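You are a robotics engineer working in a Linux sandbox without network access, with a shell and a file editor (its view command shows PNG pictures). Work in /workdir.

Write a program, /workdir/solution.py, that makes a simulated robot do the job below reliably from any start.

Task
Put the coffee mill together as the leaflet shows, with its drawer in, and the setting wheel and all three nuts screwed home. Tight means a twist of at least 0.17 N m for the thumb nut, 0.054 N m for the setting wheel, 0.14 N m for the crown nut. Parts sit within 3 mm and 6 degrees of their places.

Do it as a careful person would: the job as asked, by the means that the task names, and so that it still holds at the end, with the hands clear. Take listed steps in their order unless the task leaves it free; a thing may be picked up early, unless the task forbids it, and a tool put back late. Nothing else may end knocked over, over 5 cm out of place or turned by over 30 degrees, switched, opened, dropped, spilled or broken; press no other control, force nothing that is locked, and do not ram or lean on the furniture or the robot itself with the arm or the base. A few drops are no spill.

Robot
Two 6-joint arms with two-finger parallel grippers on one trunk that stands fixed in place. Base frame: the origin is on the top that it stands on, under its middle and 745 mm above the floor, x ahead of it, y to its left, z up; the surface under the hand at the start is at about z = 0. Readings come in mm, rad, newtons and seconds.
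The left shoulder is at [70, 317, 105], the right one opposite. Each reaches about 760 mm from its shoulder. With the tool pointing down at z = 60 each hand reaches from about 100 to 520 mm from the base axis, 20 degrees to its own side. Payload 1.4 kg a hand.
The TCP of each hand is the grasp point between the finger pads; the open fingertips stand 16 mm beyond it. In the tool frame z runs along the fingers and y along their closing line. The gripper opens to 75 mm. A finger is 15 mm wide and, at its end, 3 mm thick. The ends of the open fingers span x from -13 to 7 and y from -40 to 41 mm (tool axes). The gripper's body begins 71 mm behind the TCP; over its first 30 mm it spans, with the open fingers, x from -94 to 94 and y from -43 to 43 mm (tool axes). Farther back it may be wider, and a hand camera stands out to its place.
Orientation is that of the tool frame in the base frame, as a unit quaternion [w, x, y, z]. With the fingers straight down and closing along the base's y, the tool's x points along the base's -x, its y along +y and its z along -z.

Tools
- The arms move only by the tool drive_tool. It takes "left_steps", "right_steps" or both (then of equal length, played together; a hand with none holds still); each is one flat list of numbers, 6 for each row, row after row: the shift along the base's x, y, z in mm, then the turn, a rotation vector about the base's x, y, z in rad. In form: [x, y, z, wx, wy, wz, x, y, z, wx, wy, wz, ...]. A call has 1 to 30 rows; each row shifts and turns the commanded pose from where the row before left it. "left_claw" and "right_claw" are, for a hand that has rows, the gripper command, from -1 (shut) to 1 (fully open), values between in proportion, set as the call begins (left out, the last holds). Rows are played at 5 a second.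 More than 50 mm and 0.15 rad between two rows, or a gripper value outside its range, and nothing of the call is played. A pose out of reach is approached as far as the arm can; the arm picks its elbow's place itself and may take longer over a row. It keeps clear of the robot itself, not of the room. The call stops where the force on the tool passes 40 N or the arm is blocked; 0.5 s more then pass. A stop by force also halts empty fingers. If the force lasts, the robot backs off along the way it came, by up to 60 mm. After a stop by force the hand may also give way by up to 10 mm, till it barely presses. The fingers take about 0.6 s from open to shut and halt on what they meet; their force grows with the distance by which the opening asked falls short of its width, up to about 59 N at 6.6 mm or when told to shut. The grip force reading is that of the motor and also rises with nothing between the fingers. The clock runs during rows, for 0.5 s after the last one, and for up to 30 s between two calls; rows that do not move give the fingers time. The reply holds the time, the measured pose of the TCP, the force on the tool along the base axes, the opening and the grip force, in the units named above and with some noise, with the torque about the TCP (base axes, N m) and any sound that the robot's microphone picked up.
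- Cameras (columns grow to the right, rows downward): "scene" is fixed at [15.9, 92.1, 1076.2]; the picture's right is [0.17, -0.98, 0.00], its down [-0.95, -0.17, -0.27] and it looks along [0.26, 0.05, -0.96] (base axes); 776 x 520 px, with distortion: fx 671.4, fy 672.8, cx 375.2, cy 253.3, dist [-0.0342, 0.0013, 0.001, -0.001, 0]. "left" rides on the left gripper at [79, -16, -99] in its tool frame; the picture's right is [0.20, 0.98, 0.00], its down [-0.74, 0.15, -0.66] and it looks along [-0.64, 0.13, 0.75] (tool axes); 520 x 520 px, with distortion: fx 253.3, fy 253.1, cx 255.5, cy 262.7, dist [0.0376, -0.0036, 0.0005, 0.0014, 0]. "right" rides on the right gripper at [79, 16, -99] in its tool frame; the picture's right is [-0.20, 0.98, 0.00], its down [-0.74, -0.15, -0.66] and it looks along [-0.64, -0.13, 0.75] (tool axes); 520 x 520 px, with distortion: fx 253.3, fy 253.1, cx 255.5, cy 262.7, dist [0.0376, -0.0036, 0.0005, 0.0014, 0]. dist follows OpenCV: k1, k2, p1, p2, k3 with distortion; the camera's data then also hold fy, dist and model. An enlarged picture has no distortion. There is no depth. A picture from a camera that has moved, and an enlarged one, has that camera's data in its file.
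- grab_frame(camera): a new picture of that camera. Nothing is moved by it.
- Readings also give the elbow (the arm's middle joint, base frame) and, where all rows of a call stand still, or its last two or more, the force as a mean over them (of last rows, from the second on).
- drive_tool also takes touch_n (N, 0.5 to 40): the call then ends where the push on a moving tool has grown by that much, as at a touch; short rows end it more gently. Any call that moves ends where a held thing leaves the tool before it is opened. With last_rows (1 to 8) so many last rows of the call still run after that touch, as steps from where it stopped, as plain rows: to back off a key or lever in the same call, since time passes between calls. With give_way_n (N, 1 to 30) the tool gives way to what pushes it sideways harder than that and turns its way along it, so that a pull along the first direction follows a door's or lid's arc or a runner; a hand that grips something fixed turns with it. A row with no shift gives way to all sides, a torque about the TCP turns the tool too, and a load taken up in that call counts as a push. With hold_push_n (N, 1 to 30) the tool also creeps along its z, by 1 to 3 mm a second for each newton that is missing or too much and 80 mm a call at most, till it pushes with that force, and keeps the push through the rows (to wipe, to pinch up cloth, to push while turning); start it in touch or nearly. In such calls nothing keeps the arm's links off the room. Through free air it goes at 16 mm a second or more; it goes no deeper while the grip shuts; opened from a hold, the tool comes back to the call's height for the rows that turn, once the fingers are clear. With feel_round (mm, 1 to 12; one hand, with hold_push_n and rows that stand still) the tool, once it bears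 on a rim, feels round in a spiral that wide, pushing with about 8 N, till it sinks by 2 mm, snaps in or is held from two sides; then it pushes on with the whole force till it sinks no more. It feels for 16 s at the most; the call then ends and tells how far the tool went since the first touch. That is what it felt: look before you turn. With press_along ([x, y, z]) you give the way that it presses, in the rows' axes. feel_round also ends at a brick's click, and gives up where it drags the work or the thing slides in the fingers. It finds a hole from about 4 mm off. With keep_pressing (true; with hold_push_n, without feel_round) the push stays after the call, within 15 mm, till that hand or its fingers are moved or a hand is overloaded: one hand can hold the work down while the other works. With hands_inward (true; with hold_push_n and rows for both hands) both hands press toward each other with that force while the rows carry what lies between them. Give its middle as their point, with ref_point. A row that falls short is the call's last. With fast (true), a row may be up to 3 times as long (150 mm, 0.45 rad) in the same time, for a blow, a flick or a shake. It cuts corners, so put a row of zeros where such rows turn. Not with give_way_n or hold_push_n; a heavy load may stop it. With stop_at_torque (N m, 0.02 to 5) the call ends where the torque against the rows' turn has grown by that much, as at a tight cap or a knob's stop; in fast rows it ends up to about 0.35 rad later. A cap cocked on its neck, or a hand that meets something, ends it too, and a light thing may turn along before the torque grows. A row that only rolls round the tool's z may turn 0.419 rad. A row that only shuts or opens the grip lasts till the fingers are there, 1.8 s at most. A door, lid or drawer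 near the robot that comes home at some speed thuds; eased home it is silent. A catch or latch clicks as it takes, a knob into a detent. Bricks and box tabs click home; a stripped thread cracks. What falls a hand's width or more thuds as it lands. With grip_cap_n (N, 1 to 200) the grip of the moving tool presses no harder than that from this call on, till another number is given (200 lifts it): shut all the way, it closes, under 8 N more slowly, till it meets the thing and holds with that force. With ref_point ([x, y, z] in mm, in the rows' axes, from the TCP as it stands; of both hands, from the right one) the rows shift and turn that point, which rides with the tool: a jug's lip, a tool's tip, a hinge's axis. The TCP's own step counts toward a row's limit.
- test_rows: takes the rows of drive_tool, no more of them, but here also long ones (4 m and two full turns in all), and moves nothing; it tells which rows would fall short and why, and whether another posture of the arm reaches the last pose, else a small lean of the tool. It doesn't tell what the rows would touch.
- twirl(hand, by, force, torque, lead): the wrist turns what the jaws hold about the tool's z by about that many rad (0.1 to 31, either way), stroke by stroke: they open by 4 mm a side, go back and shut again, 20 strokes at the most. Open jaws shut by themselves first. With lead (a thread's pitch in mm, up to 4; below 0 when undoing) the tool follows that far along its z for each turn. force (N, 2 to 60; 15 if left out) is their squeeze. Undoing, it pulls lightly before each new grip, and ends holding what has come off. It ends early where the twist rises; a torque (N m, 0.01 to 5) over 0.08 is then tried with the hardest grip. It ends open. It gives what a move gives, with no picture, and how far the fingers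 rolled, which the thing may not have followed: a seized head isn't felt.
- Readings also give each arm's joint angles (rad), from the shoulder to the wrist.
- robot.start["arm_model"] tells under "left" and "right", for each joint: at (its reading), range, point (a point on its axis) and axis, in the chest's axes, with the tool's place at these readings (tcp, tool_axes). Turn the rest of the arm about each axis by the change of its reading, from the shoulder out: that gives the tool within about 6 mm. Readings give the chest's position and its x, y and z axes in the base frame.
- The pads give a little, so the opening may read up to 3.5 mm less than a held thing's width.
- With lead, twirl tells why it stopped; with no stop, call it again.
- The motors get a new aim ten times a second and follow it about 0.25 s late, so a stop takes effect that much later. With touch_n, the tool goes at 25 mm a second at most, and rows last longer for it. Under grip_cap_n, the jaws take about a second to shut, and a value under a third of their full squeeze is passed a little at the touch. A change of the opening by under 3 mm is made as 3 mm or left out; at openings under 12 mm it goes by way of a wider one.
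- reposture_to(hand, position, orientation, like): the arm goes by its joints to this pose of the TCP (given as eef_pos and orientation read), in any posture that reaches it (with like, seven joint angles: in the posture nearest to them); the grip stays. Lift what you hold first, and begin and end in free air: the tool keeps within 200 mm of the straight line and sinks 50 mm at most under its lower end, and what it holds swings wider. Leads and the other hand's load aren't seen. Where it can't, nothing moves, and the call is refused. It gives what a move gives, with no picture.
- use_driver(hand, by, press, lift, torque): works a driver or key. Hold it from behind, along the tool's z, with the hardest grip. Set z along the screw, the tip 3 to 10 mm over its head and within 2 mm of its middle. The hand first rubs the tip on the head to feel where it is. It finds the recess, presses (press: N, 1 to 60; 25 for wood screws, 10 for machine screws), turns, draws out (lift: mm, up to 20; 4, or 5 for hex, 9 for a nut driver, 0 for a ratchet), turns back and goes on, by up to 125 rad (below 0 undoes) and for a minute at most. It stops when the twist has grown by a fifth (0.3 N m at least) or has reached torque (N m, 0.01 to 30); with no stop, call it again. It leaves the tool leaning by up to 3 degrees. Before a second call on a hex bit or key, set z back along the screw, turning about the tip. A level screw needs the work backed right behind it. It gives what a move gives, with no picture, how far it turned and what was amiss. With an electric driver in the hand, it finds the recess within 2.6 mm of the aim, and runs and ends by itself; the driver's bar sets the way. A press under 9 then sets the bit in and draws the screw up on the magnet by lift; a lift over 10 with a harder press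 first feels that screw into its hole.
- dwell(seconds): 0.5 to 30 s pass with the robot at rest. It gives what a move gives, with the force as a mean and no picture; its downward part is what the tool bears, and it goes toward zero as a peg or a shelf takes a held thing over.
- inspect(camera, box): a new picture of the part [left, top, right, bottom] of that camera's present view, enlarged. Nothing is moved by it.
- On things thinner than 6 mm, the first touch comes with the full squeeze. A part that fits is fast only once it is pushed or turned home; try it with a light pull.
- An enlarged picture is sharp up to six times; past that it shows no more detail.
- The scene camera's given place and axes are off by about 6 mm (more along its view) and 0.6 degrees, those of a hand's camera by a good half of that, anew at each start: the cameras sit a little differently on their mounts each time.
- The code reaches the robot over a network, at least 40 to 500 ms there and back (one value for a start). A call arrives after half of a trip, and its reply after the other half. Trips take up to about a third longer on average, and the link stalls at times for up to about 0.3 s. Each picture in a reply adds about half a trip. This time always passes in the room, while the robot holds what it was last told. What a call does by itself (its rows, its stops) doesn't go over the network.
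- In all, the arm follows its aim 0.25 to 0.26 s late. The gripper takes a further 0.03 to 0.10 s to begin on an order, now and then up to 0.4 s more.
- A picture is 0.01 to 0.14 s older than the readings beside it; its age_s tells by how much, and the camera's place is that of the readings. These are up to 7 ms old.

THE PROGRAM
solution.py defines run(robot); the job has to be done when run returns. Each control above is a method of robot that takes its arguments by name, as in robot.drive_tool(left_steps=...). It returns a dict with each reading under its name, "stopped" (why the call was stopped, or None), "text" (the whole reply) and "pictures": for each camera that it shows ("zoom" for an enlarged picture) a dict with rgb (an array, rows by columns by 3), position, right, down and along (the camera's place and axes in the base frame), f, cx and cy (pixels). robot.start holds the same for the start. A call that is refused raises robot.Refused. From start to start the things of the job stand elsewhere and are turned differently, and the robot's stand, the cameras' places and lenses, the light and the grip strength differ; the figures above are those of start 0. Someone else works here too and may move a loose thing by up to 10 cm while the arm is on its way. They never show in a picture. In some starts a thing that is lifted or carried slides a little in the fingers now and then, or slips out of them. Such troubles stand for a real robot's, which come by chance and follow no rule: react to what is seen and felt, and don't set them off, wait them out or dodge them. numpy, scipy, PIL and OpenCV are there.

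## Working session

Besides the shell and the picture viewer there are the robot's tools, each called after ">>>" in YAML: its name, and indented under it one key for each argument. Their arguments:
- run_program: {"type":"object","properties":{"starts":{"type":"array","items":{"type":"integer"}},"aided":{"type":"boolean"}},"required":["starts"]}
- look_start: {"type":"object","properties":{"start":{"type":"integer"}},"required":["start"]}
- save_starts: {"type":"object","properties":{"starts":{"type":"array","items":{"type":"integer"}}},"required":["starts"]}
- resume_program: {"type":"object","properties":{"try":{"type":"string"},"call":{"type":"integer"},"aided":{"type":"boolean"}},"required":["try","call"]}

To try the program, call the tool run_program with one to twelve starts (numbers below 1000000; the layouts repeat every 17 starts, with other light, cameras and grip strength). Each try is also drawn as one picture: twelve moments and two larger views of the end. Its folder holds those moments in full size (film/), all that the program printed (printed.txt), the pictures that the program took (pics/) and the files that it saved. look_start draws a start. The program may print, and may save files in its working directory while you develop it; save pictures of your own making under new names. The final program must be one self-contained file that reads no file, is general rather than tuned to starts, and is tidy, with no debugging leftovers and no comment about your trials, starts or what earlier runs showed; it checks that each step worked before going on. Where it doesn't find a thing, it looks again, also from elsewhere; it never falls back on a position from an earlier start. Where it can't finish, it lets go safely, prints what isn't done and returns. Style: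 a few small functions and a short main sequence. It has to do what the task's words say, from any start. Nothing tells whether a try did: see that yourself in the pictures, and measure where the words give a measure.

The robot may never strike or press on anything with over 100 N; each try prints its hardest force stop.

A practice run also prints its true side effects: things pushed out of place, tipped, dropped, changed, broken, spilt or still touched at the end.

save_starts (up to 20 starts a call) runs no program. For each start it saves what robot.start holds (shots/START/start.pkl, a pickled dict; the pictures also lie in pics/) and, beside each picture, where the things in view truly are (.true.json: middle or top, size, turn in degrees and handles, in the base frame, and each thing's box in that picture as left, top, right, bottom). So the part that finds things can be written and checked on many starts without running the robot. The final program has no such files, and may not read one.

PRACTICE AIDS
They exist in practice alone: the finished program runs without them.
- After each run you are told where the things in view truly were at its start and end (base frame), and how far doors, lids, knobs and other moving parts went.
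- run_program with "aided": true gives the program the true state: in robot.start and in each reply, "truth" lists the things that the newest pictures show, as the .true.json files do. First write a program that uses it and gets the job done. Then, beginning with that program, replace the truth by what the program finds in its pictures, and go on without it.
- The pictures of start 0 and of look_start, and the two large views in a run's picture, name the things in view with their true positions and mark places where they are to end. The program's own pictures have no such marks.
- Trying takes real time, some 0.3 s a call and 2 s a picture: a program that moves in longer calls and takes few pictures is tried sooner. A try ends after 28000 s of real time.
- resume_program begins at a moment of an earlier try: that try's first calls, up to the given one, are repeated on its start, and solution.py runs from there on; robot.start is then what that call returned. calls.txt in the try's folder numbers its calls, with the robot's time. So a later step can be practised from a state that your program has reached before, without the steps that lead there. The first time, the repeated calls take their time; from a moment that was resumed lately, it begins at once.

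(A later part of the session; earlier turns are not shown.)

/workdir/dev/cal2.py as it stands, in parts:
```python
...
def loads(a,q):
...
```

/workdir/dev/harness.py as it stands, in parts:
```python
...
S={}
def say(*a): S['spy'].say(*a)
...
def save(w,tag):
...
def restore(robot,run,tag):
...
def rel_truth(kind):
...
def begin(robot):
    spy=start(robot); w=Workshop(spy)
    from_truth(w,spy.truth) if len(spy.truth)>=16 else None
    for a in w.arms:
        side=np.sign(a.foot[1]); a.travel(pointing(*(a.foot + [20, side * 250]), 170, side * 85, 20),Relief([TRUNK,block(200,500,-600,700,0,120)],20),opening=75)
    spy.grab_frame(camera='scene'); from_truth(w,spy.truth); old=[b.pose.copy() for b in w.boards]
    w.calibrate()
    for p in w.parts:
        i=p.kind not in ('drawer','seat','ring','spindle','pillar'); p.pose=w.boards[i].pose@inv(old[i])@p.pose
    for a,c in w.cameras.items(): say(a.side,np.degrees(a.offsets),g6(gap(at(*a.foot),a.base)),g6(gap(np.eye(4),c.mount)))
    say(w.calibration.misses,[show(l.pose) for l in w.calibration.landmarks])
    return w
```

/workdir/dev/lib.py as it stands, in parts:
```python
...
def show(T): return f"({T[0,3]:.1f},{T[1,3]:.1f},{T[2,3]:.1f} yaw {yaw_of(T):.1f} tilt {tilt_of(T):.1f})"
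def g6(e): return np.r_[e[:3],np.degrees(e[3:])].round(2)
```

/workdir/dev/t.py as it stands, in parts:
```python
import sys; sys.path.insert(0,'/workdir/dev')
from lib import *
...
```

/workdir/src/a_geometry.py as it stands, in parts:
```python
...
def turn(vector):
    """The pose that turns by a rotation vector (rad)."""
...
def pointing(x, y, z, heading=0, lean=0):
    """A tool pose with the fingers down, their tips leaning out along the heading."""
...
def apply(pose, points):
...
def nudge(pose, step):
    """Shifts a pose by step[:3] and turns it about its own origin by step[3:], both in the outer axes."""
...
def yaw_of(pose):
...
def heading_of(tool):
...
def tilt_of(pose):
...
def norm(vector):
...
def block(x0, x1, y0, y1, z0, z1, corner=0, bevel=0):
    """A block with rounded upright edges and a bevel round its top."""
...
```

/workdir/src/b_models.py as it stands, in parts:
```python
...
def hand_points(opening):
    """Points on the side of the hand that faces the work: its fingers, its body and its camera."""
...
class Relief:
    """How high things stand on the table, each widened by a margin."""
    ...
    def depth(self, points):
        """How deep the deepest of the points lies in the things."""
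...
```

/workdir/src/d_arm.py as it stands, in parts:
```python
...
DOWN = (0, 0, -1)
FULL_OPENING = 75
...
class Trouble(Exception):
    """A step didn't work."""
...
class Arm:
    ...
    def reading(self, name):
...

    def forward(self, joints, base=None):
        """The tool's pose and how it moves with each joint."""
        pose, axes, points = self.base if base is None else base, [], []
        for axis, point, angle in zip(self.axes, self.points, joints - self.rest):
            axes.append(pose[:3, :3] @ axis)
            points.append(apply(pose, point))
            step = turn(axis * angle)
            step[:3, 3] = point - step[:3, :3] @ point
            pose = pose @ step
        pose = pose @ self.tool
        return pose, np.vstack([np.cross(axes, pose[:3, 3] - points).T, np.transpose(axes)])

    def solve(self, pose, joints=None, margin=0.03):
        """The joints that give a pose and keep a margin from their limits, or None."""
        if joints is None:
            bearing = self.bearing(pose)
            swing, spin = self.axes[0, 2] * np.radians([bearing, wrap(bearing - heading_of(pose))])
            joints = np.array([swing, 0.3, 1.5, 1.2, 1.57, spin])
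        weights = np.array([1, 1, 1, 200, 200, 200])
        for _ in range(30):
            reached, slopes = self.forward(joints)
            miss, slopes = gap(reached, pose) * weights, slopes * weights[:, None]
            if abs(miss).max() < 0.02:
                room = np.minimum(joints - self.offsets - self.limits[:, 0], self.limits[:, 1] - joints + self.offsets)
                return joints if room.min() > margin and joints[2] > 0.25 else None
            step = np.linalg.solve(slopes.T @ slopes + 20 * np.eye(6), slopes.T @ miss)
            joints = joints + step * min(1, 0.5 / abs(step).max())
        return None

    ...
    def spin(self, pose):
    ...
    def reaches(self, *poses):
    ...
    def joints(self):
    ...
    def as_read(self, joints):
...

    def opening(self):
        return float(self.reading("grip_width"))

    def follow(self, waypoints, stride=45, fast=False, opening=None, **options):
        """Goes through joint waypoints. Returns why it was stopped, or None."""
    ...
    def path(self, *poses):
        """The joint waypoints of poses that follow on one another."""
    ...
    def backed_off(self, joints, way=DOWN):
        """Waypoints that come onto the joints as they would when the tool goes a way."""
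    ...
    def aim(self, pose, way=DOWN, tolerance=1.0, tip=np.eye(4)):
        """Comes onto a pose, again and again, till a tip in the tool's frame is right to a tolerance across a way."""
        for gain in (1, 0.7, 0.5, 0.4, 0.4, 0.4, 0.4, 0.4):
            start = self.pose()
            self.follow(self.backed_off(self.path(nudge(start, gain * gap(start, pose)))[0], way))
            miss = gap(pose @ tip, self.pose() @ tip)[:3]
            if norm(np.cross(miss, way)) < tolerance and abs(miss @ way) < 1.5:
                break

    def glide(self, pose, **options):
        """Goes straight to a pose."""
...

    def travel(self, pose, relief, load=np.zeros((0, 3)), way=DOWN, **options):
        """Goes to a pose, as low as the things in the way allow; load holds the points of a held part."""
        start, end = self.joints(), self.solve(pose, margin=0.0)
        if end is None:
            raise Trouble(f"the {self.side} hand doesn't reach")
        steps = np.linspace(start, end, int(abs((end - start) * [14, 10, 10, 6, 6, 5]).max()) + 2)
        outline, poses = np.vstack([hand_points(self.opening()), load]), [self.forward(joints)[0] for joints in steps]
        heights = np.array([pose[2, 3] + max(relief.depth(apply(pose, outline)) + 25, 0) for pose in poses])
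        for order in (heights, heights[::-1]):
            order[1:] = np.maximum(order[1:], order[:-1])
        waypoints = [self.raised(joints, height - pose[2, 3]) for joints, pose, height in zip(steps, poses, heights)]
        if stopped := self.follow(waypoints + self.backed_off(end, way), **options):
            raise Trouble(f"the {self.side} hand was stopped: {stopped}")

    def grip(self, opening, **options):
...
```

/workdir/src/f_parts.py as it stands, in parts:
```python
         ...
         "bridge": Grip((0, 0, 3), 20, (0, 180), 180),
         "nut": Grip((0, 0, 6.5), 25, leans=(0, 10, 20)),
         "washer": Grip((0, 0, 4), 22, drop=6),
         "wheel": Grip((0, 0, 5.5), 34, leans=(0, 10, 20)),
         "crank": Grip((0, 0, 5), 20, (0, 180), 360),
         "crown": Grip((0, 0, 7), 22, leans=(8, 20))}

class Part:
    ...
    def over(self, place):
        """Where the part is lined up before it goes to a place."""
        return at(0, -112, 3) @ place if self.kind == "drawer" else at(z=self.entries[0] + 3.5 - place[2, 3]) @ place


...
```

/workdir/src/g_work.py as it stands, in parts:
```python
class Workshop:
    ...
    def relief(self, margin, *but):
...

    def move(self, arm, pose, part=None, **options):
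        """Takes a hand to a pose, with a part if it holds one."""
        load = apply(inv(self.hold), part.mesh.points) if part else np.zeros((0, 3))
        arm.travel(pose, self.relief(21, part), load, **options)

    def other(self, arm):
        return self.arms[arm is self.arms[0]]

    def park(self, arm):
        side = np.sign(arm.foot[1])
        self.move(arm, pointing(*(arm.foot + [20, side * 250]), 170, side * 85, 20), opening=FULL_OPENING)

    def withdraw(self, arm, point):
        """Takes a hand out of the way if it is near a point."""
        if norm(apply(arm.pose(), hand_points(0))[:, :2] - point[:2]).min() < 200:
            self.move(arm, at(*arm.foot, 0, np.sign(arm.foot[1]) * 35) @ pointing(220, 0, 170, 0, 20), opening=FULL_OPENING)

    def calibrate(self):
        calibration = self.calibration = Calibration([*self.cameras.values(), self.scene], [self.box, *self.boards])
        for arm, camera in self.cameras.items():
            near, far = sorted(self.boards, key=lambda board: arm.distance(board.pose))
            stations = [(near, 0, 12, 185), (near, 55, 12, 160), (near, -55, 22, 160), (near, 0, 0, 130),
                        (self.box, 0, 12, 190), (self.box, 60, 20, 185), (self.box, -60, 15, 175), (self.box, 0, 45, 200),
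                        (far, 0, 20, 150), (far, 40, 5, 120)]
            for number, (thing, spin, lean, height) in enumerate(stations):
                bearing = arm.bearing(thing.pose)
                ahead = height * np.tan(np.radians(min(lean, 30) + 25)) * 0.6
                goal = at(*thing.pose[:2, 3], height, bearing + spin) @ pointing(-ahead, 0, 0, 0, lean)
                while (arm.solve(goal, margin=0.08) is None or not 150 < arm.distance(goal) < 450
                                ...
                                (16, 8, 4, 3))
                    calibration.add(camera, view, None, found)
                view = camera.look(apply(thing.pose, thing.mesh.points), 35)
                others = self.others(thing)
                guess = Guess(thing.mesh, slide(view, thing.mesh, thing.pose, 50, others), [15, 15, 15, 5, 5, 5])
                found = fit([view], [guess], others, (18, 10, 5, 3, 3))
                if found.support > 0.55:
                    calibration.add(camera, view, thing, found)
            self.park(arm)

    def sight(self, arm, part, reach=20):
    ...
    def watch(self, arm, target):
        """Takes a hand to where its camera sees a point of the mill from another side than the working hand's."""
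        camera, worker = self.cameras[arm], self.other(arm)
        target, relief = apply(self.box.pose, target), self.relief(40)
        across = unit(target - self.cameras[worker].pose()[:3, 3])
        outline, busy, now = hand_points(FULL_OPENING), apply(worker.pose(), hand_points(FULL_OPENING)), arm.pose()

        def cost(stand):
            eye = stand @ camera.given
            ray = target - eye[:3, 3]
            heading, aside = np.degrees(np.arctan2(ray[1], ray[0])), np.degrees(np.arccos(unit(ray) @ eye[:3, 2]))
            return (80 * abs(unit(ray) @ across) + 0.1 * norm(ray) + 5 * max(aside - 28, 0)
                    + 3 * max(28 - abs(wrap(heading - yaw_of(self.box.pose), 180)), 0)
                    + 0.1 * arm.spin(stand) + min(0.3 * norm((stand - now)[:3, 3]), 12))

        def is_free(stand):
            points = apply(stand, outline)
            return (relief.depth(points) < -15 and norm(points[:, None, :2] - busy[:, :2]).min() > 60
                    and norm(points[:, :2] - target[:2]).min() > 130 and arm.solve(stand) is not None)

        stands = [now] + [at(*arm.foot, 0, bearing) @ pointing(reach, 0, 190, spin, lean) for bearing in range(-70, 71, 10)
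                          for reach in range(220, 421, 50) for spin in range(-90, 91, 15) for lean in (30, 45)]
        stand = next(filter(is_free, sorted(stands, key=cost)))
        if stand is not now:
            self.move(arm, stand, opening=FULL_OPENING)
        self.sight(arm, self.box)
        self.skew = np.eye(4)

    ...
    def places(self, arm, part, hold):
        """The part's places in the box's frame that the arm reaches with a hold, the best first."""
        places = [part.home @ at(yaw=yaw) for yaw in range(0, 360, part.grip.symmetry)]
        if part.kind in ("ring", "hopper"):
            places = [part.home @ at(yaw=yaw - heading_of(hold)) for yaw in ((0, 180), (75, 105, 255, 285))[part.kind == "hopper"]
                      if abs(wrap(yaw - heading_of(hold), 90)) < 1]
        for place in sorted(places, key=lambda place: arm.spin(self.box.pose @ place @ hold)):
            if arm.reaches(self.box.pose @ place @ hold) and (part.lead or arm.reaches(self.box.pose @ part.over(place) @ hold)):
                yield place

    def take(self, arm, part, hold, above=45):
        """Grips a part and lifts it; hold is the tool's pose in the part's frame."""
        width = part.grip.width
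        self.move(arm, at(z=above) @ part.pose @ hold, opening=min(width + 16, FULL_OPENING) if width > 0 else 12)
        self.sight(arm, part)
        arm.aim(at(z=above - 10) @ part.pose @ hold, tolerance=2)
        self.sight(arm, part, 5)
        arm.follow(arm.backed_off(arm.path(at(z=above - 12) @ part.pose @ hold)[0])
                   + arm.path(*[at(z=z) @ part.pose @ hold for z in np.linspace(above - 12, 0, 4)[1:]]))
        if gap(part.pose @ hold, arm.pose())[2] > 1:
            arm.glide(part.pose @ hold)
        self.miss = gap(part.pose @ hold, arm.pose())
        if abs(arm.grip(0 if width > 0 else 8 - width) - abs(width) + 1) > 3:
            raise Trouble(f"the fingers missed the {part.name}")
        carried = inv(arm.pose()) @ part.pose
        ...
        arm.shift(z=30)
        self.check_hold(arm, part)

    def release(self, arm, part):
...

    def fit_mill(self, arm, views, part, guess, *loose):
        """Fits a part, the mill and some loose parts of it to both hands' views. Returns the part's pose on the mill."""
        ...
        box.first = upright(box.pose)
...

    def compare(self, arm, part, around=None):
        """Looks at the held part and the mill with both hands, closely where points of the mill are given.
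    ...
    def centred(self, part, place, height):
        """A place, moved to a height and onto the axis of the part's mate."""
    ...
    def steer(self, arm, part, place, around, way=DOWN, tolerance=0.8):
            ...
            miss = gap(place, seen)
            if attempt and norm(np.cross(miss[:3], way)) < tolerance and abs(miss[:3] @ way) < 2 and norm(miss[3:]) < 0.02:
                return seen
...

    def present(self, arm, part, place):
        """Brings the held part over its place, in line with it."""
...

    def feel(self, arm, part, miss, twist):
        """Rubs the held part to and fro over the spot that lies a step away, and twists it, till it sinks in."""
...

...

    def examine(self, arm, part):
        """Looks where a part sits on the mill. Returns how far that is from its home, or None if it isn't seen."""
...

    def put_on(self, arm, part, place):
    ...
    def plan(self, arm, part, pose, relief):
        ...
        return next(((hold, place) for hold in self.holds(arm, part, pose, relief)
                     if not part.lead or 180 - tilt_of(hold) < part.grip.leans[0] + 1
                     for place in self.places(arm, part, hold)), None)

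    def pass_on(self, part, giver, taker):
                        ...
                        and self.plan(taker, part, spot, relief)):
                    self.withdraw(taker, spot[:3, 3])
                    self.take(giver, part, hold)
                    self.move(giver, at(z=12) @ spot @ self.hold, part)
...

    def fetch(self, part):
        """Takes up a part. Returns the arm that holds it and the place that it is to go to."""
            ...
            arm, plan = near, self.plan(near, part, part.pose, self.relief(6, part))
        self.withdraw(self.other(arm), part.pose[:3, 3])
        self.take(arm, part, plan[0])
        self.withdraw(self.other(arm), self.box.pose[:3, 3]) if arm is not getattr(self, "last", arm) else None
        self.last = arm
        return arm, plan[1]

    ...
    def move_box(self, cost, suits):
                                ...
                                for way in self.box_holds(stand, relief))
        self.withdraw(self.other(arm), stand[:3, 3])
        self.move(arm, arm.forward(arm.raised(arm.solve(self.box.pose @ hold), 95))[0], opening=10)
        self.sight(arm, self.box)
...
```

```bash
cd /workdir; python3 - <<'E'
p='src/d_arm.py'; s=open(p).read()
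old=s[s.index('    def forward(self'):s.index('    def solve(self')]
new='''    def chain(self, joints, base=None):
        """The tool's pose, the joints' axes and a point on each."""
        pose, axes, points = self.base if base is None else base, [], []
        for axis, point, angle in zip(self.axes, self.points, joints - self.rest):
            axes.append(pose[:3, :3] @ axis)
            points.append(apply(pose, point))
            step = turn(axis * angle)
            step[:3, 3] = point - step[:3, :3] @ point
            pose = pose @ step
        return pose @ self.tool, np.array(axes), np.array(points)

    def forward(self, joints, base=None):
        """The tool's pose and how it moves with each joint."""
        pose, axes, points = self.chain(joints, base)
        return pose, np.vstack([np.cross(axes, pose[:3, 3] - points).T, axes.T])

    def skeleton(self, joints):
        """The centres of balls, about 55 mm in radius, that hold the arm and its hand."""
        pose, _, points = self.chain(joints)
        hand = [(-5, 0, -20), (-44, 0, -80), (-44, 0, -150), (20, 0, -90), (75, 0, -105)]
        return np.vstack([*np.linspace(points[1:3], points[2:4], 5), points[4], apply(pose, hand)])

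'''
s=s.replace(old,new)
s=s.replace('''    def travel(self, pose, relief, load=np.zeros((0, 3)), way=DOWN, **options):
        """Goes to a pose, as low as the things in the way allow; load holds the points of a held part."""''','''    def route(self, pose, relief, load=np.zeros((0, 3)), way=DOWN):
        """The waypoints to a pose, as low as the things in the way allow; load holds the points of a held part."""''')
s=s.replace('''        if stopped := self.follow(waypoints + self.backed_off(end, way), **options):
            raise Trouble(f"the {self.side} hand was stopped: {stopped}")
''','''        return waypoints + self.backed_off(end, way)

    def travel(self, waypoints, **options):
        if stopped := self.follow(waypoints, **options):
            raise Trouble(f"the {self.side} hand was stopped: {stopped}")
''')
s=s.replace("abs(miss @ way) < 1.5","abs(miss @ way) < 3")
open(p,'w').write(s)

p='src/g_work.py'; s=open(p).read()
old=s[s.index('    def move(self'):s.index('    def calibrate(self')]
new='''    def other(self, arm):
        return self.arms[arm is self.arms[0]]

    def is_clear(self, arm, waypoints):
        """Whether an arm keeps clear of the other one and of the trunk."""
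        body = self.other(arm).skeleton(self.other(arm).joints())
        balls = np.vstack([arm.skeleton(joints) for joints in waypoints])
        return norm(balls[:, None] - body).min() > 135 and norm(balls[:, :2]).min() > 100

    def move(self, arm, pose, part=None, way=DOWN, **options):
        """Takes a hand to a pose, with a part if it holds one. The other hand makes room."""
        load = apply(inv(self.hold), part.mesh.points) if part else np.zeros((0, 3))
        waypoints = arm.route(pose, self.relief(21, part), load, way)
        if not self.is_clear(arm, waypoints):
            self.withdraw(self.other(arm))
        arm.travel(waypoints, **options)

    def withdraw(self, arm, bearing=30):
        """Takes a hand to its own side."""
        stand = at(*arm.foot, 0, np.sign(arm.foot[1]) * bearing) @ pointing(240, 0, 175, 0, 20)
        arm.travel(arm.route(stand, self.relief(21)), opening=FULL_OPENING)

'''
s=s.replace(old,new)
s=s.replace("            self.park(arm)\n","            self.withdraw(arm, 85)\n")
s=s.replace('''        outline, busy, now = hand_points(FULL_OPENING), apply(worker.pose(), hand_points(FULL_OPENING)), arm.pose()
''','''        outline, now, low = hand_points(FULL_OPENING), arm.pose(), self.relief(21)
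''')
s=s.replace('''            return (relief.depth(points) < -15 and norm(points[:, None, :2] - busy[:, :2]).min() > 60
                    and norm(points[:, :2] - target[:2]).min() > 130 and arm.solve(stand) is not None)
''','''            return (relief.depth(points) < -15 and norm(points[:, :2] - target[:2]).min() > 130
                    and arm.solve(stand) is not None and self.is_clear(arm, arm.route(stand, low)))
''')
s=s.replace("                    self.withdraw(taker, spot[:3, 3])\n","")
s=s.replace("        self.withdraw(self.other(arm), part.pose[:3, 3])\n","")
s=s.replace('''        self.withdraw(self.other(arm), self.box.pose[:3, 3]) if arm is not getattr(self, "last", arm) else None
        self.last = arm
''','')
s=s.replace("        self.withdraw(self.other(arm), stand[:3, 3])\n","        self.withdraw(self.other(arm))\n")
s=s.replace("abs(miss[:3] @ way) < 2 and","abs(miss[:3] @ way) < 3.5 and")
open(p,'w').write(s)
p='src/f_parts.py'; s=open(p).read()
s=s.replace("self.entries[0] + 3.5 -","self.entries[0] + 5 -"); open(p,'w').write(s)
p='dev/harness.py'; s=open(p).read()
s=s.replace("a.travel(pointing(*(a.foot + [20, side * 250]), 170, side * 85, 20),Relief([TRUNK,block(200,500,-600,700,0,120)],20),opening=75)","a.travel(a.route(pointing(*(a.foot + [20, side * 250]), 170, side * 85, 20),Relief([TRUNK,block(200,500,-600,700,0,120)],20)),opening=75)")
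open(p,'w').write(s)
E
grep -n "withdraw\|travel" src/*.py
cat > solution.py <<'E'
import sys; sys.path.insert(0,'/workdir/dev')
from harness import *
def run(robot):
    w=restore(robot,'027_start9','first_pillar'); L,R=w.arms
    S['quiet']=('fit_mill','sight','check_hold','calibrate')
    for p in w.parts[6:8]:
        say('==',p.name)
        arm,place=w.fetch(p); say(arm.side,'miss',g6(w.miss),arm.opening(),round(heading_of(w.hold)),round(180-tilt_of(w.hold)))
        save(w,p.name.replace(' ','_')+'_held')
        r=w.put_on(arm,p,place); say('put',r if r is None else g6(r),rel_truth(p.kind),show(w.box.pose))
        save(w,p.name.replace(' ','_'))
    p=w.parts[8]; arm,place=w.fetch(p); save(w,'nutheld')
E
```

```text
src/d_arm.py:194:    def travel(self, waypoints, **options):
src/g_work.py:47:            self.withdraw(self.other(arm))
src/g_work.py:48:        arm.travel(waypoints, **options)
src/g_work.py:50:    def withdraw(self, arm, bearing=30):
src/g_work.py:53:        arm.travel(arm.route(stand, self.relief(21)), opening=FULL_OPENING)
src/g_work.py:84:            self.withdraw(arm, 85)
src/g_work.py:371:        self.withdraw(self.other(arm))
```

>>> resume_program:
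  try: "027_start9"
  call: 332
  aided: true

```text
start 9: the program crashed; ended at 643 s after 47 calls; force stops 0; side effects: cm pillar1 is still touched; picture: runs/028_start9/film.png
truly, at the start (base frame, mm): mill box middle [298.0, 214.0, 69.0], turned -80.0 degrees; grounds drawer middle [275.0, 508.0, 29.0], turned -87.0 degrees; burr seat middle [288.0, 375.0, 21.0], turned 3.0 degrees; burr ring middle [417.0, 449.0, 18.0], turned -87.0 degrees; burr spindle middle [426.0, 374.0, 64.0], turned -87.0 degrees; bean hopper middle [424.0, -169.0, 24.0], turned -89.0 degrees; brass pillar middle [417.0, 551.0, 33.0], turned -87.0 degrees; brass pillar middle [419.0, 506.0, 33.0], turned -87.0 degrees; bearing bridge middle [392.0, -79.0, 19.0], turned 1.0 degrees; thrust washer middle [257.0, -81.0, 18.0], turned -89.0 degrees; mill crank middle [330.0, -17.0, 34.0], turned 1.0 degrees; thumb nut middle [243.0, -142.0, 14.0], turned -89.0 degrees; thumb nut middle [244.0, -197.0, 14.0], turned -89.0 degrees; setting wheel middle [308.0, -136.0, 13.0], turned -89.0 degrees; crown nut middle [309.0, -196.0, 17.0], turned -89.0 degrees; crank board middle [343.0, -105.0, 8.0], turned -89.0 degrees
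truly, at the end (base frame, mm): mill box middle [198.0, 134.0, 69.0], turned -100.0 degrees; grounds drawer middle [184.0, 136.0, 31.0], turned -100.0 degrees; burr seat middle [206.0, 132.0, 67.0], turned -99.0 degrees; burr ring middle [206.0, 131.0, 77.0], turned 174.0 degrees; burr spindle middle [206.0, 132.0, 111.0], turned -162.0 degrees; bean hopper middle [206.0, 131.0, 97.0], turned -99.0 degrees; brass pillar middle [215.0, 182.0, 92.0], turned -161.0 degrees; brass pillar middle [198.0, 82.0, 147.0], turned -166.0 degrees; bearing bridge middle [392.0, -80.0, 19.0], turned 1.0 degrees; thrust washer middle [257.0, -82.0, 18.0], turned -89.0 degrees; mill crank middle [330.0, -18.0, 34.0], turned 1.0 degrees; thumb nut middle [243.0, -142.0, 14.0], turned -89.0 degrees; thumb nut middle [244.0, -197.0, 14.0], turned -89.0 degrees; setting wheel middle [308.0, -136.0, 13.0], turned -89.0 degrees; crown nut middle [309.0, -196.0, 17.0], turned -89.0 degrees; crank board middle [343.0, -105.0, 8.0], turned -89.0 degrees
Traceback (most recent call last):
  File "solution.py", line 10, in run
    r=w.put_on(arm,p,place); say('put',r if r is None else g6(r),rel_truth(p.kind),show(w.box.pose))
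  File "/workdir/src/g_work.py", line 290, in put_on
    seen = self.lower(arm, part, place, seen, around)
  File "/workdir/src/g_work.py", line 266, in lower
    raise Trouble(f"the {part.name} doesn't go down")
lib.Trouble: the second pillar doesn't go down
```

```bash
cd /workdir; cut -c1-200 runs/028_start9/out.txt
```

```text
[0 t=578] == second pillar
[9 t=592] left miss [-0.51  1.57  2.5   0.18 -0.45 -0.02] 12.0 120 16
[9 t=592] saved second_pillar_held call 341
[16 t=613]     seen (46.77,-0.90,153.6) yaw -74.6 tilt 0.3
[20 t=618]     seen (50.24,-0.45,143.4) yaw -74.8 tilt 0.2
[23 t=621]     seen (50.21,-0.44,141.0) yaw -74.9 tilt 0.1
[26 t=623]     seen (49.73,-0.01,132.5) yaw -74.2 tilt 0.4
[29 t=626]     seen (49.66,0.28,122.1) yaw -73.7 tilt 1.6
[32 t=629]     seen (49.66,0.37,122.1) yaw -74.6 tilt 2.1
[35 t=632]     seen (49.66,0.43,122.1) yaw -74.2 tilt 1.9
[38 t=634]     seen (49.64,0.45,122.0) yaw -74.9 tilt 0.9
[41 t=637]     seen (49.57,0.58,122.0) yaw -74.5 tilt 0.5
[44 t=639]     seen (49.57,0.56,122.0) yaw -74.0 tilt 0.5
[47 t=642]     seen (49.52,0.62,122.0) yaw -74.5 tilt 0.2
```

```bash
cd /workdir; python3 - <<'E'
p='src/g_work.py'; s=open(p).read()
old=s[s.index('    def feel(self'):s.index('    def examine(self')]
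new='''    def feel(self, arm, miss, radius, twist):
        """Presses the held part down lightly, and rubs it round the spot that lies a step away."""
        held = arm.pose() @ inv(self.hold)
        angles = np.arange(9) * np.pi / 4
        circle = miss + radius * np.c_[np.cos(angles), np.sin(angles), 0 * angles]
        poses = [nudge(held, np.r_[point, 0, 0, np.radians(twist) * k / 9]) @ self.hold
                 for k, point in enumerate([*circle, miss])]
        arm.follow(arm.path(*poses), hold_push_n=2, press_along=arm.downward())

    def lower(self, arm, part, place, seen, around):
        """Lowers the held part to its place, and feels for the way where it catches."""
        end, aimed, stalls = place[2, 3] + part.grip.drop, seen[2, 3], 0
        while (height := seen[2, 3]) > end + 1.5:
            if stalls > 6:
                raise Trouble(f"the {part.name} doesn't go down")
            ledge = max((entry for entry in part.entries if entry < height + 1.2), default=-99)
            miss = gap(seen, self.centred(part, place, height)) * [1, 1, 0, 1, 1, part.grip.symmetry > 15]
            if stalls and height - aimed > 3:
                self.feel(arm, self.box.pose[:3, :3] @ miss[:3], 1.5 + 0.5 * stalls, 0)
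            else:
                bottom = max(end - 2, height - 20, ledge - 5 if height < ledge + 7 else ledge + 3) - stalls
                arm.glide(self.box.pose @ at(z=bottom - aimed) @ nudge(seen, 0.5 * miss) @ self.hold, stride=10)
                aimed = bottom
            seen = self.compare(arm, part, around)
            aimed = min(aimed, seen[2, 3])
            stalls = stalls + 1 if seen[2, 3] > height - 1 else 0
        return seen

'''
s=s.replace(old,new); open(p,'w').write(s)
p='src/d_arm.py'; s=open(p).read()
s=s.replace('''    def opening(self):''','''    def downward(self):
        """The way in which the readings go when the tool goes straight down."""
        joints = self.joints()
        lower = joints + np.linalg.solve(self.forward(joints)[1], [0, 0, -1, 0, 0, 0])
        return gap(self.as_read(joints), self.as_read(lower))[:3].tolist()

    def opening(self):''')
open(p,'w').write(s)
E
cat > solution.py <<'E'
import sys; sys.path.insert(0,'/workdir/dev')
from harness import *
def run(robot):
    w=restore(robot,'028_start9','second_pillar_held'); L,R=w.arms
    S['quiet']=('fit_mill','sight','check_hold','calibrate')
    for p in w.parts[6:8]:
        say('==',p.name)
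        if p is w.parts[6]: arm,place=L,next(w.places(L,p,w.hold))
        else:
            arm,place=w.fetch(p); say(arm.side,'miss',g6(w.miss),arm.opening(),round(heading_of(w.hold)),round(180-tilt_of(w.hold)))
            save(w,p.name.replace(' ','_')+'_held')
        r=w.put_on(arm,p,place); say('put',r if r is None else g6(r),rel_truth(p.kind),show(w.box.pose))
        save(w,p.name.replace(' ','_'))
    p=w.parts[8]; arm,place=w.fetch(p); save(w,'nutheld')
E
```

```text
(no output)
```

>>> resume_program:
  try: "028_start9"
  call: 341
  aided: true

```text
start 9: the program crashed; ended at 654 s after 39 calls; force stops 0; side effects: cm pillar1 is still touched; picture: runs/029_start9/film.png
truly, at the start (base frame, mm): mill box middle [298.0, 214.0, 69.0], turned -80.0 degrees; grounds drawer middle [275.0, 508.0, 29.0], turned -87.0 degrees; burr seat middle [288.0, 375.0, 21.0], turned 3.0 degrees; burr ring middle [417.0, 449.0, 18.0], turned -87.0 degrees; burr spindle middle [426.0, 374.0, 64.0], turned -87.0 degrees; bean hopper middle [424.0, -169.0, 24.0], turned -89.0 degrees; brass pillar middle [417.0, 551.0, 33.0], turned -87.0 degrees; brass pillar middle [419.0, 506.0, 33.0], turned -87.0 degrees; bearing bridge middle [392.0, -79.0, 19.0], turned 1.0 degrees; thrust washer middle [257.0, -81.0, 18.0], turned -89.0 degrees; mill crank middle [330.0, -17.0, 34.0], turned 1.0 degrees; thumb nut middle [243.0, -142.0, 14.0], turned -89.0 degrees; thumb nut middle [244.0, -197.0, 14.0], turned -89.0 degrees; setting wheel middle [308.0, -136.0, 13.0], turned -89.0 degrees; crown nut middle [309.0, -196.0, 17.0], turned -89.0 degrees; crank board middle [343.0, -105.0, 8.0], turned -89.0 degrees
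truly, at the end (base frame, mm): mill box middle [198.0, 134.0, 69.0], turned -100.0 degrees; grounds drawer middle [184.0, 136.0, 31.0], turned -100.0 degrees; burr seat middle [206.0, 132.0, 67.0], turned -99.0 degrees; burr ring middle [206.0, 132.0, 77.0], turned 174.0 degrees; burr spindle middle [206.0, 132.0, 111.0], turned -162.0 degrees; bean hopper middle [206.0, 131.0, 97.0], turned -99.0 degrees; brass pillar middle [215.0, 182.0, 92.0], turned -161.0 degrees; brass pillar middle [199.0, 83.0, 163.0], turned -166.0 degrees; bearing bridge middle [392.0, -80.0, 19.0], turned 1.0 degrees; thrust washer middle [257.0, -82.0, 18.0], turned -89.0 degrees; mill crank middle [330.0, -18.0, 34.0], turned 1.0 degrees; thumb nut middle [243.0, -142.0, 14.0], turned -89.0 degrees; thumb nut middle [244.0, -197.0, 14.0], turned -89.0 degrees; setting wheel middle [308.0, -136.0, 13.0], turned -89.0 degrees; crown nut middle [309.0, -196.0, 17.0], turned -89.0 degrees; crank board middle [343.0, -105.0, 8.0], turned -89.0 degrees
Traceback (most recent call last):
  File "solution.py", line 12, in run
    r=w.put_on(arm,p,place); say('put',r if r is None else g6(r),rel_truth(p.kind),show(w.box.pose))
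  File "/workdir/src/g_work.py", line 288, in put_on
    seen = self.lower(arm, part, place, seen, around)
  File "/workdir/src/g_work.py", line 264, in lower
    raise Trouble(f"the {part.name} doesn't go down")
lib.Trouble: the second pillar doesn't go down
```

```bash
cd /workdir; cut -c1-200 runs/029_start9/out.txt
```

```text
[0 t=593] == second pillar
[7 t=613]     seen (46.96,-0.02,154.2) yaw -74.6 tilt 0.5
[12 t=620]     seen (50.36,-0.83,142.9) yaw -74.7 tilt 0.1
[15 t=623]     seen (50.76,0.19,141.8) yaw -74.7 tilt 0.2
[18 t=625]     seen (51.10,0.57,137.5) yaw -75.2 tilt 0.7
[21 t=627]     seen (50.91,0.59,137.9) yaw -75.6 tilt 0.8
[24 t=632]     seen (51.02,0.56,137.9) yaw -76.0 tilt 1.2
[27 t=636]     seen (51.01,0.63,138.1) yaw -75.3 tilt 1.7
[30 t=640]     seen (50.97,0.58,138.1) yaw -75.7 tilt 1.8
[33 t=644]     seen (50.79,0.11,138.2) yaw -75.7 tilt 2.1
[36 t=649]     seen (50.95,0.54,138.1) yaw -74.8 tilt 2.4
[39 t=653]     seen (50.66,0.79,138.2) yaw -75.1 tilt 2.5
```

```bash
cd /workdir; python3 dev/calls.py 029 13 39 | cut -c1-260; python3 - <<'E'
import json
for l in open('runs/029_start9/log.jsonl'):
    d=json.loads(l)
    if d['n'] in (25,): print(d['args']); print(d['r']['text'])
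E
python3 mont.py a 2 520 029 my/0029_fit.jpg my/0030_fit.jpg
```

```text
13 t623 l 3 [ 0.9  0.2 -0.4] [0. 0. 0.]  p [196.7, 88.4, 194.3] F [0.2, -1.3, 1.3] T [0.07, -0.02, 0.0] w 12.0 58.8 
16 t625 l 1 [-0.3  0.3 -9.4] [ 0. -0. -0.]  p [195.9, 88.5, 190.6] F [0.6, -0.4, 2.3] T [0.02, 0.04, -0.01] w 12.0 59.1 
19 t627 l 1 [-0.   0.3  0. ] [ 0.  0. -0.]  p [196.2, 88.7, 190.6] F [-0.7, 0.0, 1.7] T [0.02, 0.0, 0.0] w 12.0 59.2 
22 t632 l 10 [-0.4  1.  -0. ] [-0. -0. -0.] {'hold_push_n': 2} p [196.1, 89.0, 190.5] F [0.6, -0.4, 5.1] T [0.05, -0.01, 0.0] w 12.0 58.8 
25 t636 l 10 [-0.4  1.1 -0. ] [-0. -0. -0.] {'hold_push_n': 2} p [196.1, 89.0, 190.3] F [0.7, 0.2, 5.8] T [0.05, 0.07, -0.02] w 12.0 59.1 
28 t640 l 10 [-0.5  1.1 -0. ] [-0. -0. -0.] {'hold_push_n': 2} p [196.1, 89.2, 190.3] F [1.0, -1.4, 6.4] T [0.08, 0.02, -0.06] w 12.0 59.5 
31 t644 l 10 [-0.4  1.   0. ] [-0. -0.  0.] {'hold_push_n': 2} p [196.4, 89.9, 190.3] F [0.6, 0.1, 4.8] T [0.04, 0.02, -0.02] w 12.0 59.1 
34 t649 l 10 [ 0.   0.8 -0. ] [-0. -0.  0.] {'hold_push_n': 2} p [196.3, 89.9, 190.3] F [-0.1, -1.4, 8.4] T [0.05, 0.05, -0.01] w 12.0 58.8 
37 t653 l 10 [-0.4  1.  -0. ] [-0. -0.  0.] {'hold_push_n': 2} p [196.3, 90.2, 190.4] F [1.4, -0.5, 7.4] T [0.06, 0.02, 0.0] w 12.0 58.8 
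{'left_steps': [2.068095816642824, 1.055943917798615, -0.03157201236282958, -0.00015246501459328365, -6.312387230696735e-05, 9.743045029747288e-06, -0.7410705485257267, 1.74203084946636, -0.021194661130266468, -1.461657413032366e-05, 4.265255248253246e-06, -3.50233329106152e-06, -1.7457013999825222, 0.7572224017391846, 0.012042400224089533, 5.758760880365552e-05, 2.402329631152673e-05, -4.960225684731474e-06, -1.7409042399476675, -0.6897706535804815, 0.03555659972468561, 0.00010757037683254026, 3.821341495126355e-05, -5.2579564414575276e-06, -0.7091657640721678, -1.7360563243408365, 0.03207393730252761, 0.00010009834888879741, 3.296260045353405e-05, -2.3905497061443813e-06, 0.7477797879269019, -1.7556757249994916, 0.011779336543014551, 2.9670287912544848e-05, 7.167015242962471e-06, 1.8051103255198525e-06, 1.758750678450383, -0.7440923804188202, -0.009353436213274335, -6.334534521399018e-05, -2.585137933477942e-05, 4.8387459179349985e-06, 1.7304427634760486, 0.6939440764764697, -0.027153117448762032, -0.00011472285751382234, -4.219787183844116e-05, 5.140044582282512e-06, 0.6960361143964633, 1.7228790984814282, -0.03481117885468166, -9.43024312251565e-05, -3.116502579899567e-05, 2.525657781942915e-06, -2.452286170060802, 0.05337018025720397, 0.028190989511927, 0.00011671740836028229, 5.092664520560718e-05, -1.1392766745064869e-05], 'hold_push_n': 2, 'press_along': [-0.017562515892052488, -0.006668245149384688, -1.002615796663548]}
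time: 635.9
left_eef_pos: [196.1, 89.0, 190.3]
left_orientation: [0.116, 0.415, 0.898, -0.09]
left_force: [0.7, 0.2, 5.8]
left_wrist_torque: [0.05, 0.07, -0.02]
left_grip_width: 12.0
left_grip_force: 59.1
left_joint angles: [0.955, -0.152, 0.0, 1.696, 1.304, 1.531, 0.094]
left_elbow: [48.0, 315.8, 366.0]
right_eef_pos: [130.9, -97.2, 191.3]
right_orientation: [0.345, -0.305, 0.873, 0.161]
right_force: [-1.4, 1.3, 0.0]
right_wrist_torque: [0.0, -0.01, 0.01]
right_grip_width: 74.7
right_grip_force: 0.1
right_joint angles: [1.484, -0.66, 0.0, 2.126, 1.031, 2.049, 0.648]
right_elbow: [48.0, -440.9, 314.1]
left joints allow a turn about the tool's z of: [2.269, -2.094]
chest position: [-0.1, 0.0, 105.0]
chest axes: [[1.0, 0.0, 0.0], [0.0, 1.0, 0.0], [0.0, 0.0, 1.0]]
```

View /workdir/v/a.png

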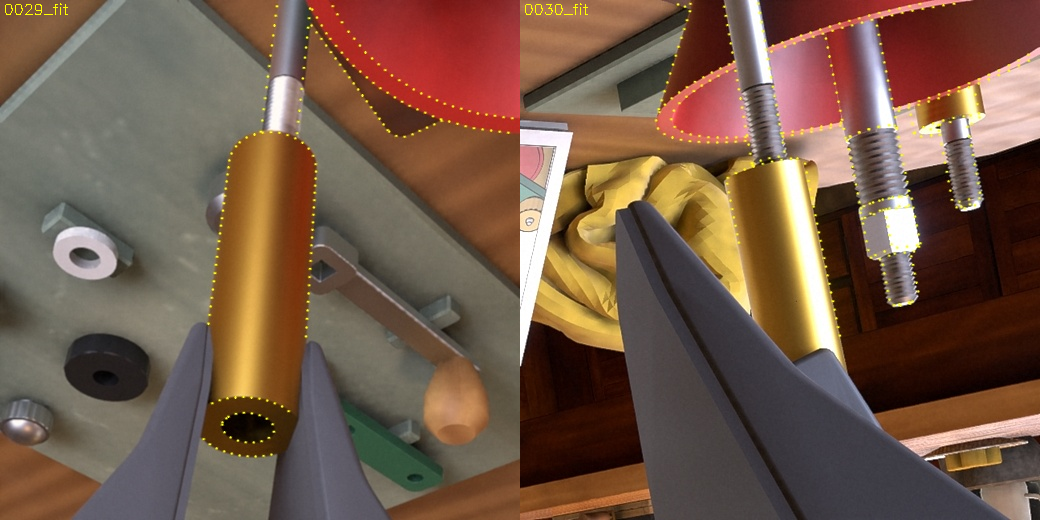

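```bash
cd /workdir; python3 - <<'E'
p='src/g_work.py'; s=open(p).read()
old=s[s.index('    def feel(self'):s.index('    def examine(self')]
new='''    def peck(self, arm, spot):
        """Lifts the held part off what it has caught on and sets it down on a spot, a few times or till it sinks in."""
        for _ in range(3):
            held = arm.pose() @ inv(self.hold)
            if held[2, 3] < spot[2, 3] - 1.2:
                break
            tool = nudge(held, 0.6 * gap(held, spot) * [1, 1, 0, 1, 1, 1]) @ self.hold
            lifted, down = arm.path(at(z=13) @ tool, tool)
            arm.follow([lifted, *arm.backed_off(lifted), down], stride=7)

    def lower(self, arm, part, place, seen, around):
        """Lowers the held part to its place, and seeks the way where it catches."""
        end, aimed, stalls = place[2, 3] + part.grip.drop, seen[2, 3], 0
        while (height := seen[2, 3]) > end + 1.5:
            if stalls > 8:
                raise Trouble(f"the {part.name} doesn't go down")
            ledge = max((entry for entry in part.entries if entry < height + 1.2), default=-99)
            miss = gap(seen, self.centred(part, place, height)) * [1, 1, 0, 1, 1, part.grip.symmetry > 15]
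            if height - aimed > 3 and (stalls or height < ledge + 1.2):
                self.peck(arm, self.box.pose @ nudge(seen, miss))
            else:
                bottom = max(end - 2, height - 20, ledge - 5 if height < ledge + 7 else ledge + 3) - stalls
                arm.glide(self.box.pose @ at(z=bottom - aimed) @ nudge(seen, 0.5 * miss) @ self.hold, stride=10)
                aimed = bottom
            seen = self.compare(arm, part, around)
            stalls = stalls + 1 if seen[2, 3] > height - 1 else 0
        return seen

'''
s=s.replace(old,new); open(p,'w').write(s)
p='src/d_arm.py'; s=open(p).read()
s=s.replace(s[s.index('    def downward(self'):s.index('    def opening(self')],'')
open(p,'w').write(s)
E
```

```text
(no output)
```

>>> resume_program:
  try: "028_start9"
  call: 341
  aided: true

```text
start 9: the program ran to its end; ended at 758 s after 105 calls; force stops 0; side effects: cm nut0 is still touched; picture: runs/030_start9/film.png
truly, at the start (base frame, mm): mill box middle [298.0, 214.0, 69.0], turned -80.0 degrees; grounds drawer middle [275.0, 508.0, 29.0], turned -87.0 degrees; burr seat middle [288.0, 375.0, 21.0], turned 3.0 degrees; burr ring middle [417.0, 449.0, 18.0], turned -87.0 degrees; burr spindle middle [426.0, 374.0, 64.0], turned -87.0 degrees; bean hopper middle [424.0, -169.0, 24.0], turned -89.0 degrees; brass pillar middle [417.0, 551.0, 33.0], turned -87.0 degrees; brass pillar middle [419.0, 506.0, 33.0], turned -87.0 degrees; bearing bridge middle [392.0, -79.0, 19.0], turned 1.0 degrees; thrust washer middle [257.0, -81.0, 18.0], turned -89.0 degrees; mill crank middle [330.0, -17.0, 34.0], turned 1.0 degrees; thumb nut middle [243.0, -142.0, 14.0], turned -89.0 degrees; thumb nut middle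 [244.0, -197.0, 14.0], turned -89.0 degrees; setting wheel middle [308.0, -136.0, 13.0], turned -89.0 degrees; crown nut middle [309.0, -196.0, 17.0], turned -89.0 degrees; crank board middle [343.0, -105.0, 8.0], turned -89.0 degrees
truly, at the end (base frame, mm): mill box middle [198.0, 134.0, 69.0], turned -100.0 degrees; grounds drawer middle [184.0, 136.0, 31.0], turned -100.0 degrees; burr seat middle [206.0, 132.0, 67.0], turned -99.0 degrees; burr ring middle [206.0, 132.0, 77.0], turned 174.0 degrees; burr spindle middle [206.0, 132.0, 111.0], turned -163.0 degrees; bean hopper middle [206.0, 133.0, 97.0], turned -97.0 degrees; brass pillar middle [215.0, 182.0, 92.0], turned -161.0 degrees; brass pillar middle [198.0, 84.0, 92.0], turned -165.0 degrees; bearing bridge middle [206.0, 132.0, 121.0], turned -100.0 degrees; thrust washer middle [257.0, -82.0, 18.0], turned -89.0 degrees; mill crank middle [330.0, -18.0, 34.0], turned 1.0 degrees; thumb nut middle [122.0, -12.0, 25.0], turned -56.0 degrees; thumb nut middle [244.0, -197.0, 14.0], turned -89.0 degrees; setting wheel middle [308.0, -136.0, 13.0], turned -89.0 degrees; crown nut middle [309.0, -196.0, 17.0], turned -89.0 degrees; crank board middle [343.0, -105.0, 8.0], turned -89.0 degrees
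```

```bash
cd /workdir; cut -c1-200 runs/030_start9/out.txt
```

```text
[0 t=593] == second pillar
[7 t=613]     seen (46.99,-0.01,153.7) yaw -74.6 tilt 0.5
[11 t=618]     seen (49.90,-1.27,142.4) yaw -74.8 tilt 0.3
[14 t=621]     seen (50.37,0.20,142.5) yaw -75.0 tilt 0.1
[17 t=624]     seen (49.43,-0.36,131.7) yaw -75.4 tilt 0.5
[20 t=627]     seen (49.58,0.34,122.1) yaw -76.1 tilt 1.5
[23 t=629]     seen (49.69,0.41,122.1) yaw -75.5 tilt 2.5
[26 t=633]     seen (48.49,-0.03,102.5) yaw -74.4 tilt 2.3
[29 t=636]     seen (49.53,-0.39,83.4) yaw -74.3 tilt 1.2
[32 t=639]     seen (48.99,-0.24,77.0) yaw -74.5 tilt 1.5
[36 t=643] put [ -0.62  -0.3   -0.05  -0.21  -0.18 -72.94] [([-50.2, -0.1, 66.6], -61.0, 0, [67.0, 118.0]), ([49.2, 0.2, 66.6], -65.0, 0, [67.0, 118.0])] (209.5,131.9,-2.5 yaw -100.0 tilt 0.2)
[36 t=643] saved second_pillar call 377
[36 t=643] == bridge
[44 t=656] left miss [ 0.93  0.36  0.82 -0.19  0.16  0.13] 19.2 0 20
[44 t=656] saved bridge_held call 385
[49 t=668]     seen (0.69,3.33,175.4) yaw -0.2 tilt 1.2 [ 0.78  0.2  69.57]
[54 t=675]     seen (-0.95,-1.18,167.2) yaw 0.1 tilt 0.3 [ 0.74  0.23 69.36]
[57 t=678]     seen (-0.27,-0.37,156.9) yaw -0.1 tilt 0.3 [ 0.62  0.15 69.34]
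[60 t=680]     seen (-0.46,-0.74,146.2) yaw -0.3 tilt 0.3 [ 1.   -0.02 69.51]
[63 t=683]     seen (0.17,-0.10,143.0) yaw -0.2 tilt 0.9 [ 1.01  0.08 69.56]
[68 t=692]     seen (0.33,-0.34,136.8) yaw -0.1 tilt 0.7 [ 0.96  0.17 69.58]
[71 t=694]     seen (-0.30,-0.33,131.5) yaw -0.3 tilt 0.4 [ 0.97  0.11 69.61]
[74 t=697]     seen (0.59,0.53,117.7) yaw -0.3 tilt 0.3 [ 0.53 -0.03 69.46]
[78 t=701] put [ 0.24  0.2  -0.3   0.39 -0.08 -0.23] [([0.6, -0.3, 118.0], 0.0, 0, [118.0, 124.0])] (206.8,134.4,-0.8 yaw -99.6 tilt 0.7)
[78 t=701] saved bridge call 419
[105 t=757] saved nutheld call 446
```

```bash
cd /workdir; cat > /tmp/k.py <<'E'
import sys; sys.path.insert(0,'/workdir/dev')
from lib import *
w,n=pickle.load(open('runs/030_start9/state_bridge.pkl','rb'))
a=w.arms[0]; a.offsets[:]=0; a.base=at(*a.foot)
for z in (130,144,158,169,178):
  for r in (185,225,265,330,400):
    out=[]
    for lean in (0,5,10,15,20,25,30):
        ok=[s for s in range(0,130,5) if a.solve(at(*a.foot)@pointing(r,0,z,s,lean)@at(-1,0,-12),margin=0.05) is not None]
        out.append(f"{min(ok):3d}-{max(ok):3d}" if ok else '   -   ')
    print('grip z',z,'r',r,*out)
E
OPENBLAS_NUM_THREADS=1 python3 /tmp/k.py
```

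```text
grip z 130 r 185   0-125   0-110   0-100   0- 95   0- 85   0- 80   0- 75
grip z 130 r 225   0-125   0-120   0-115   0-100   0- 95   0- 90   0- 85
grip z 130 r 265   0-120   0-120   0-115   0-105   0- 95   0- 90   0- 90
grip z 130 r 330   0-120   0-115   0-110   0-100   0- 95   0- 90   0- 85
grip z 130 r 400 120-120    -      0- 70   0- 75   0- 80   0- 80   0- 80
grip z 144 r 185   0- 85   0- 85   0- 85   0- 80   0- 75   0- 75   0- 70
grip z 144 r 225   0-125   0-105   0- 95   0- 90   0- 85   0- 80   0- 80
grip z 144 r 265   0-120   0-115   0-100   0- 90   0- 90   0- 85   0- 80
grip z 144 r 330  75-120   0-100   0- 90   0- 85   0- 85   0- 85   0- 80
grip z 144 r 400    -       -      0- 40   0- 65   0- 70   0- 75   0- 75
grip z 158 r 185    -      0- 55   0- 65   0- 65   0- 65   0- 65   0- 65
grip z 158 r 225    -      0- 75   0- 75   0- 75   0- 75   0- 75   0- 70
grip z 158 r 265    -      0- 80   0- 80   0- 80   0- 80   0- 80   0- 75
grip z 158 r 330    -      0- 25   0- 70   0- 75   0- 75   0- 75   0- 75
grip z 158 r 400    -       -       -      0- 50   0- 60   0- 65   0- 70
grip z 169 r 185    -       -      0- 50   0- 55   0- 60   0- 60   0- 60
grip z 169 r 225    -      0- 40   0- 60   0- 65   0- 70   0- 70   0- 65
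grip z 169 r 265    -      0- 40   0- 65   0- 70   0- 70   0- 70   0- 70
grip z 169 r 330    -       -      0- 50   0- 65   0- 70   0- 70   0- 70
grip z 169 r 400    -       -       -      0- 35   0- 55   0- 60   0- 65
grip z 178 r 185    -       -      0- 30   0- 45   0- 55   0- 55   0- 55
grip z 178 r 225    -       -      0- 45   0- 60   0- 60   0- 65   0- 65
grip z 178 r 265    -       -      0- 50   0- 60   0- 65   0- 70   0- 70
grip z 178 r 330    -       -      0- 30   0- 55   0- 65   0- 65   0- 70
grip z 178 r 400    -       -       -      0- 20   0- 50   0- 55   0- 60
```

```bash
cd /workdir; sed -i 's/"nut": Grip((0, 0, 6.5), 25, leans=(0, 10, 20))/"nut": Grip((0, 0, 6.5), 25, leans=(20, 25))/; s/"wheel": Grip((0, 0, 5.5), 34, leans=(0, 10, 20))/"wheel": Grip((0, 0, 5.5), 34, leans=(20, 25))/; s/"crown": Grip((0, 0, 7), 22, leans=(8, 20))/"crown": Grip((0, 0, 7), 22, leans=(20, 25))/' src/f_parts.py
python3 - <<'E'
p='/workdir/src/g_work.py'; s=open(p).read()
s=s.replace('''                     if not part.lead or 180 - tilt_of(hold) < part.grip.leans[0] + 1
''','')
s=s.replace("key=lambda place: arm.spin(self.box.pose @ place @ hold)):","key=lambda place: arm.spin(self.box.pose @ place @ at(yaw=-40 * bool(part.lead)) @ hold)):")
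s=s.replace("if arm.reaches(self.box.pose @ place @ hold) and (part.lead or arm.reaches(self.box.pose @ part.over(place) @ hold)):","if arm.reaches(self.box.pose @ place @ hold, self.box.pose @ at(z=10) @ part.over(place) @ hold):")
open(p,'w').write(s)
E
cat > solution.py <<'E'
import sys; sys.path.insert(0,'/workdir/dev')
from harness import *
def run(robot):
    w=restore(robot,'030_start9','bridge'); L,R=w.arms
    S['quiet']=('fit_mill','sight','check_hold','calibrate')
    p=w.parts[8]; arm,place=w.fetch(p); say(arm.side,'miss',g6(w.miss),arm.opening(),round(heading_of(w.hold)),round(180-tilt_of(w.hold)))
    seen,around=w.present(arm,p,place); save(w,'nutover')
    def state(tag): say(tag,rel_truth('nut'),arm.reading('force'),arm.reading('wrist_torque'),arm.opening(),show(w.box.pose))
    arm.glide(w.box.pose@at(z=131.5-seen[2,3])@seen@w.hold,stride=10); seen=w.compare(arm,p,around); state('down')
    for k in range(3):
        spot=w.box.pose@at(-50,0,seen[2,3],yaw_of(seen))
        if seen[2,3]>137 and norm(seen[:2,3]-[-50,0])>0.5: w.peck(arm,spot); seen=w.compare(arm,p,around); state('pecked')
    save(w,'nuton')
    for k in range(3):
        held=arm.pose()@inv(w.hold)
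        arm.follow(arm.path(*[nudge(held,np.r_[0,0,0,0,0,np.radians(-a)])@w.hold for a in range(5,36,5)]))
        seen=w.compare(arm,p,around); state('turned')
    save(w,'nutturned')
    w.release(arm,p); p.place,p.pose=seen,None
    say(w.examine(arm,p)); state('released')
    S['spy'].dwell(seconds=2); say(w.examine(arm,p)); state('later')
E
```

```text
(no output)
```

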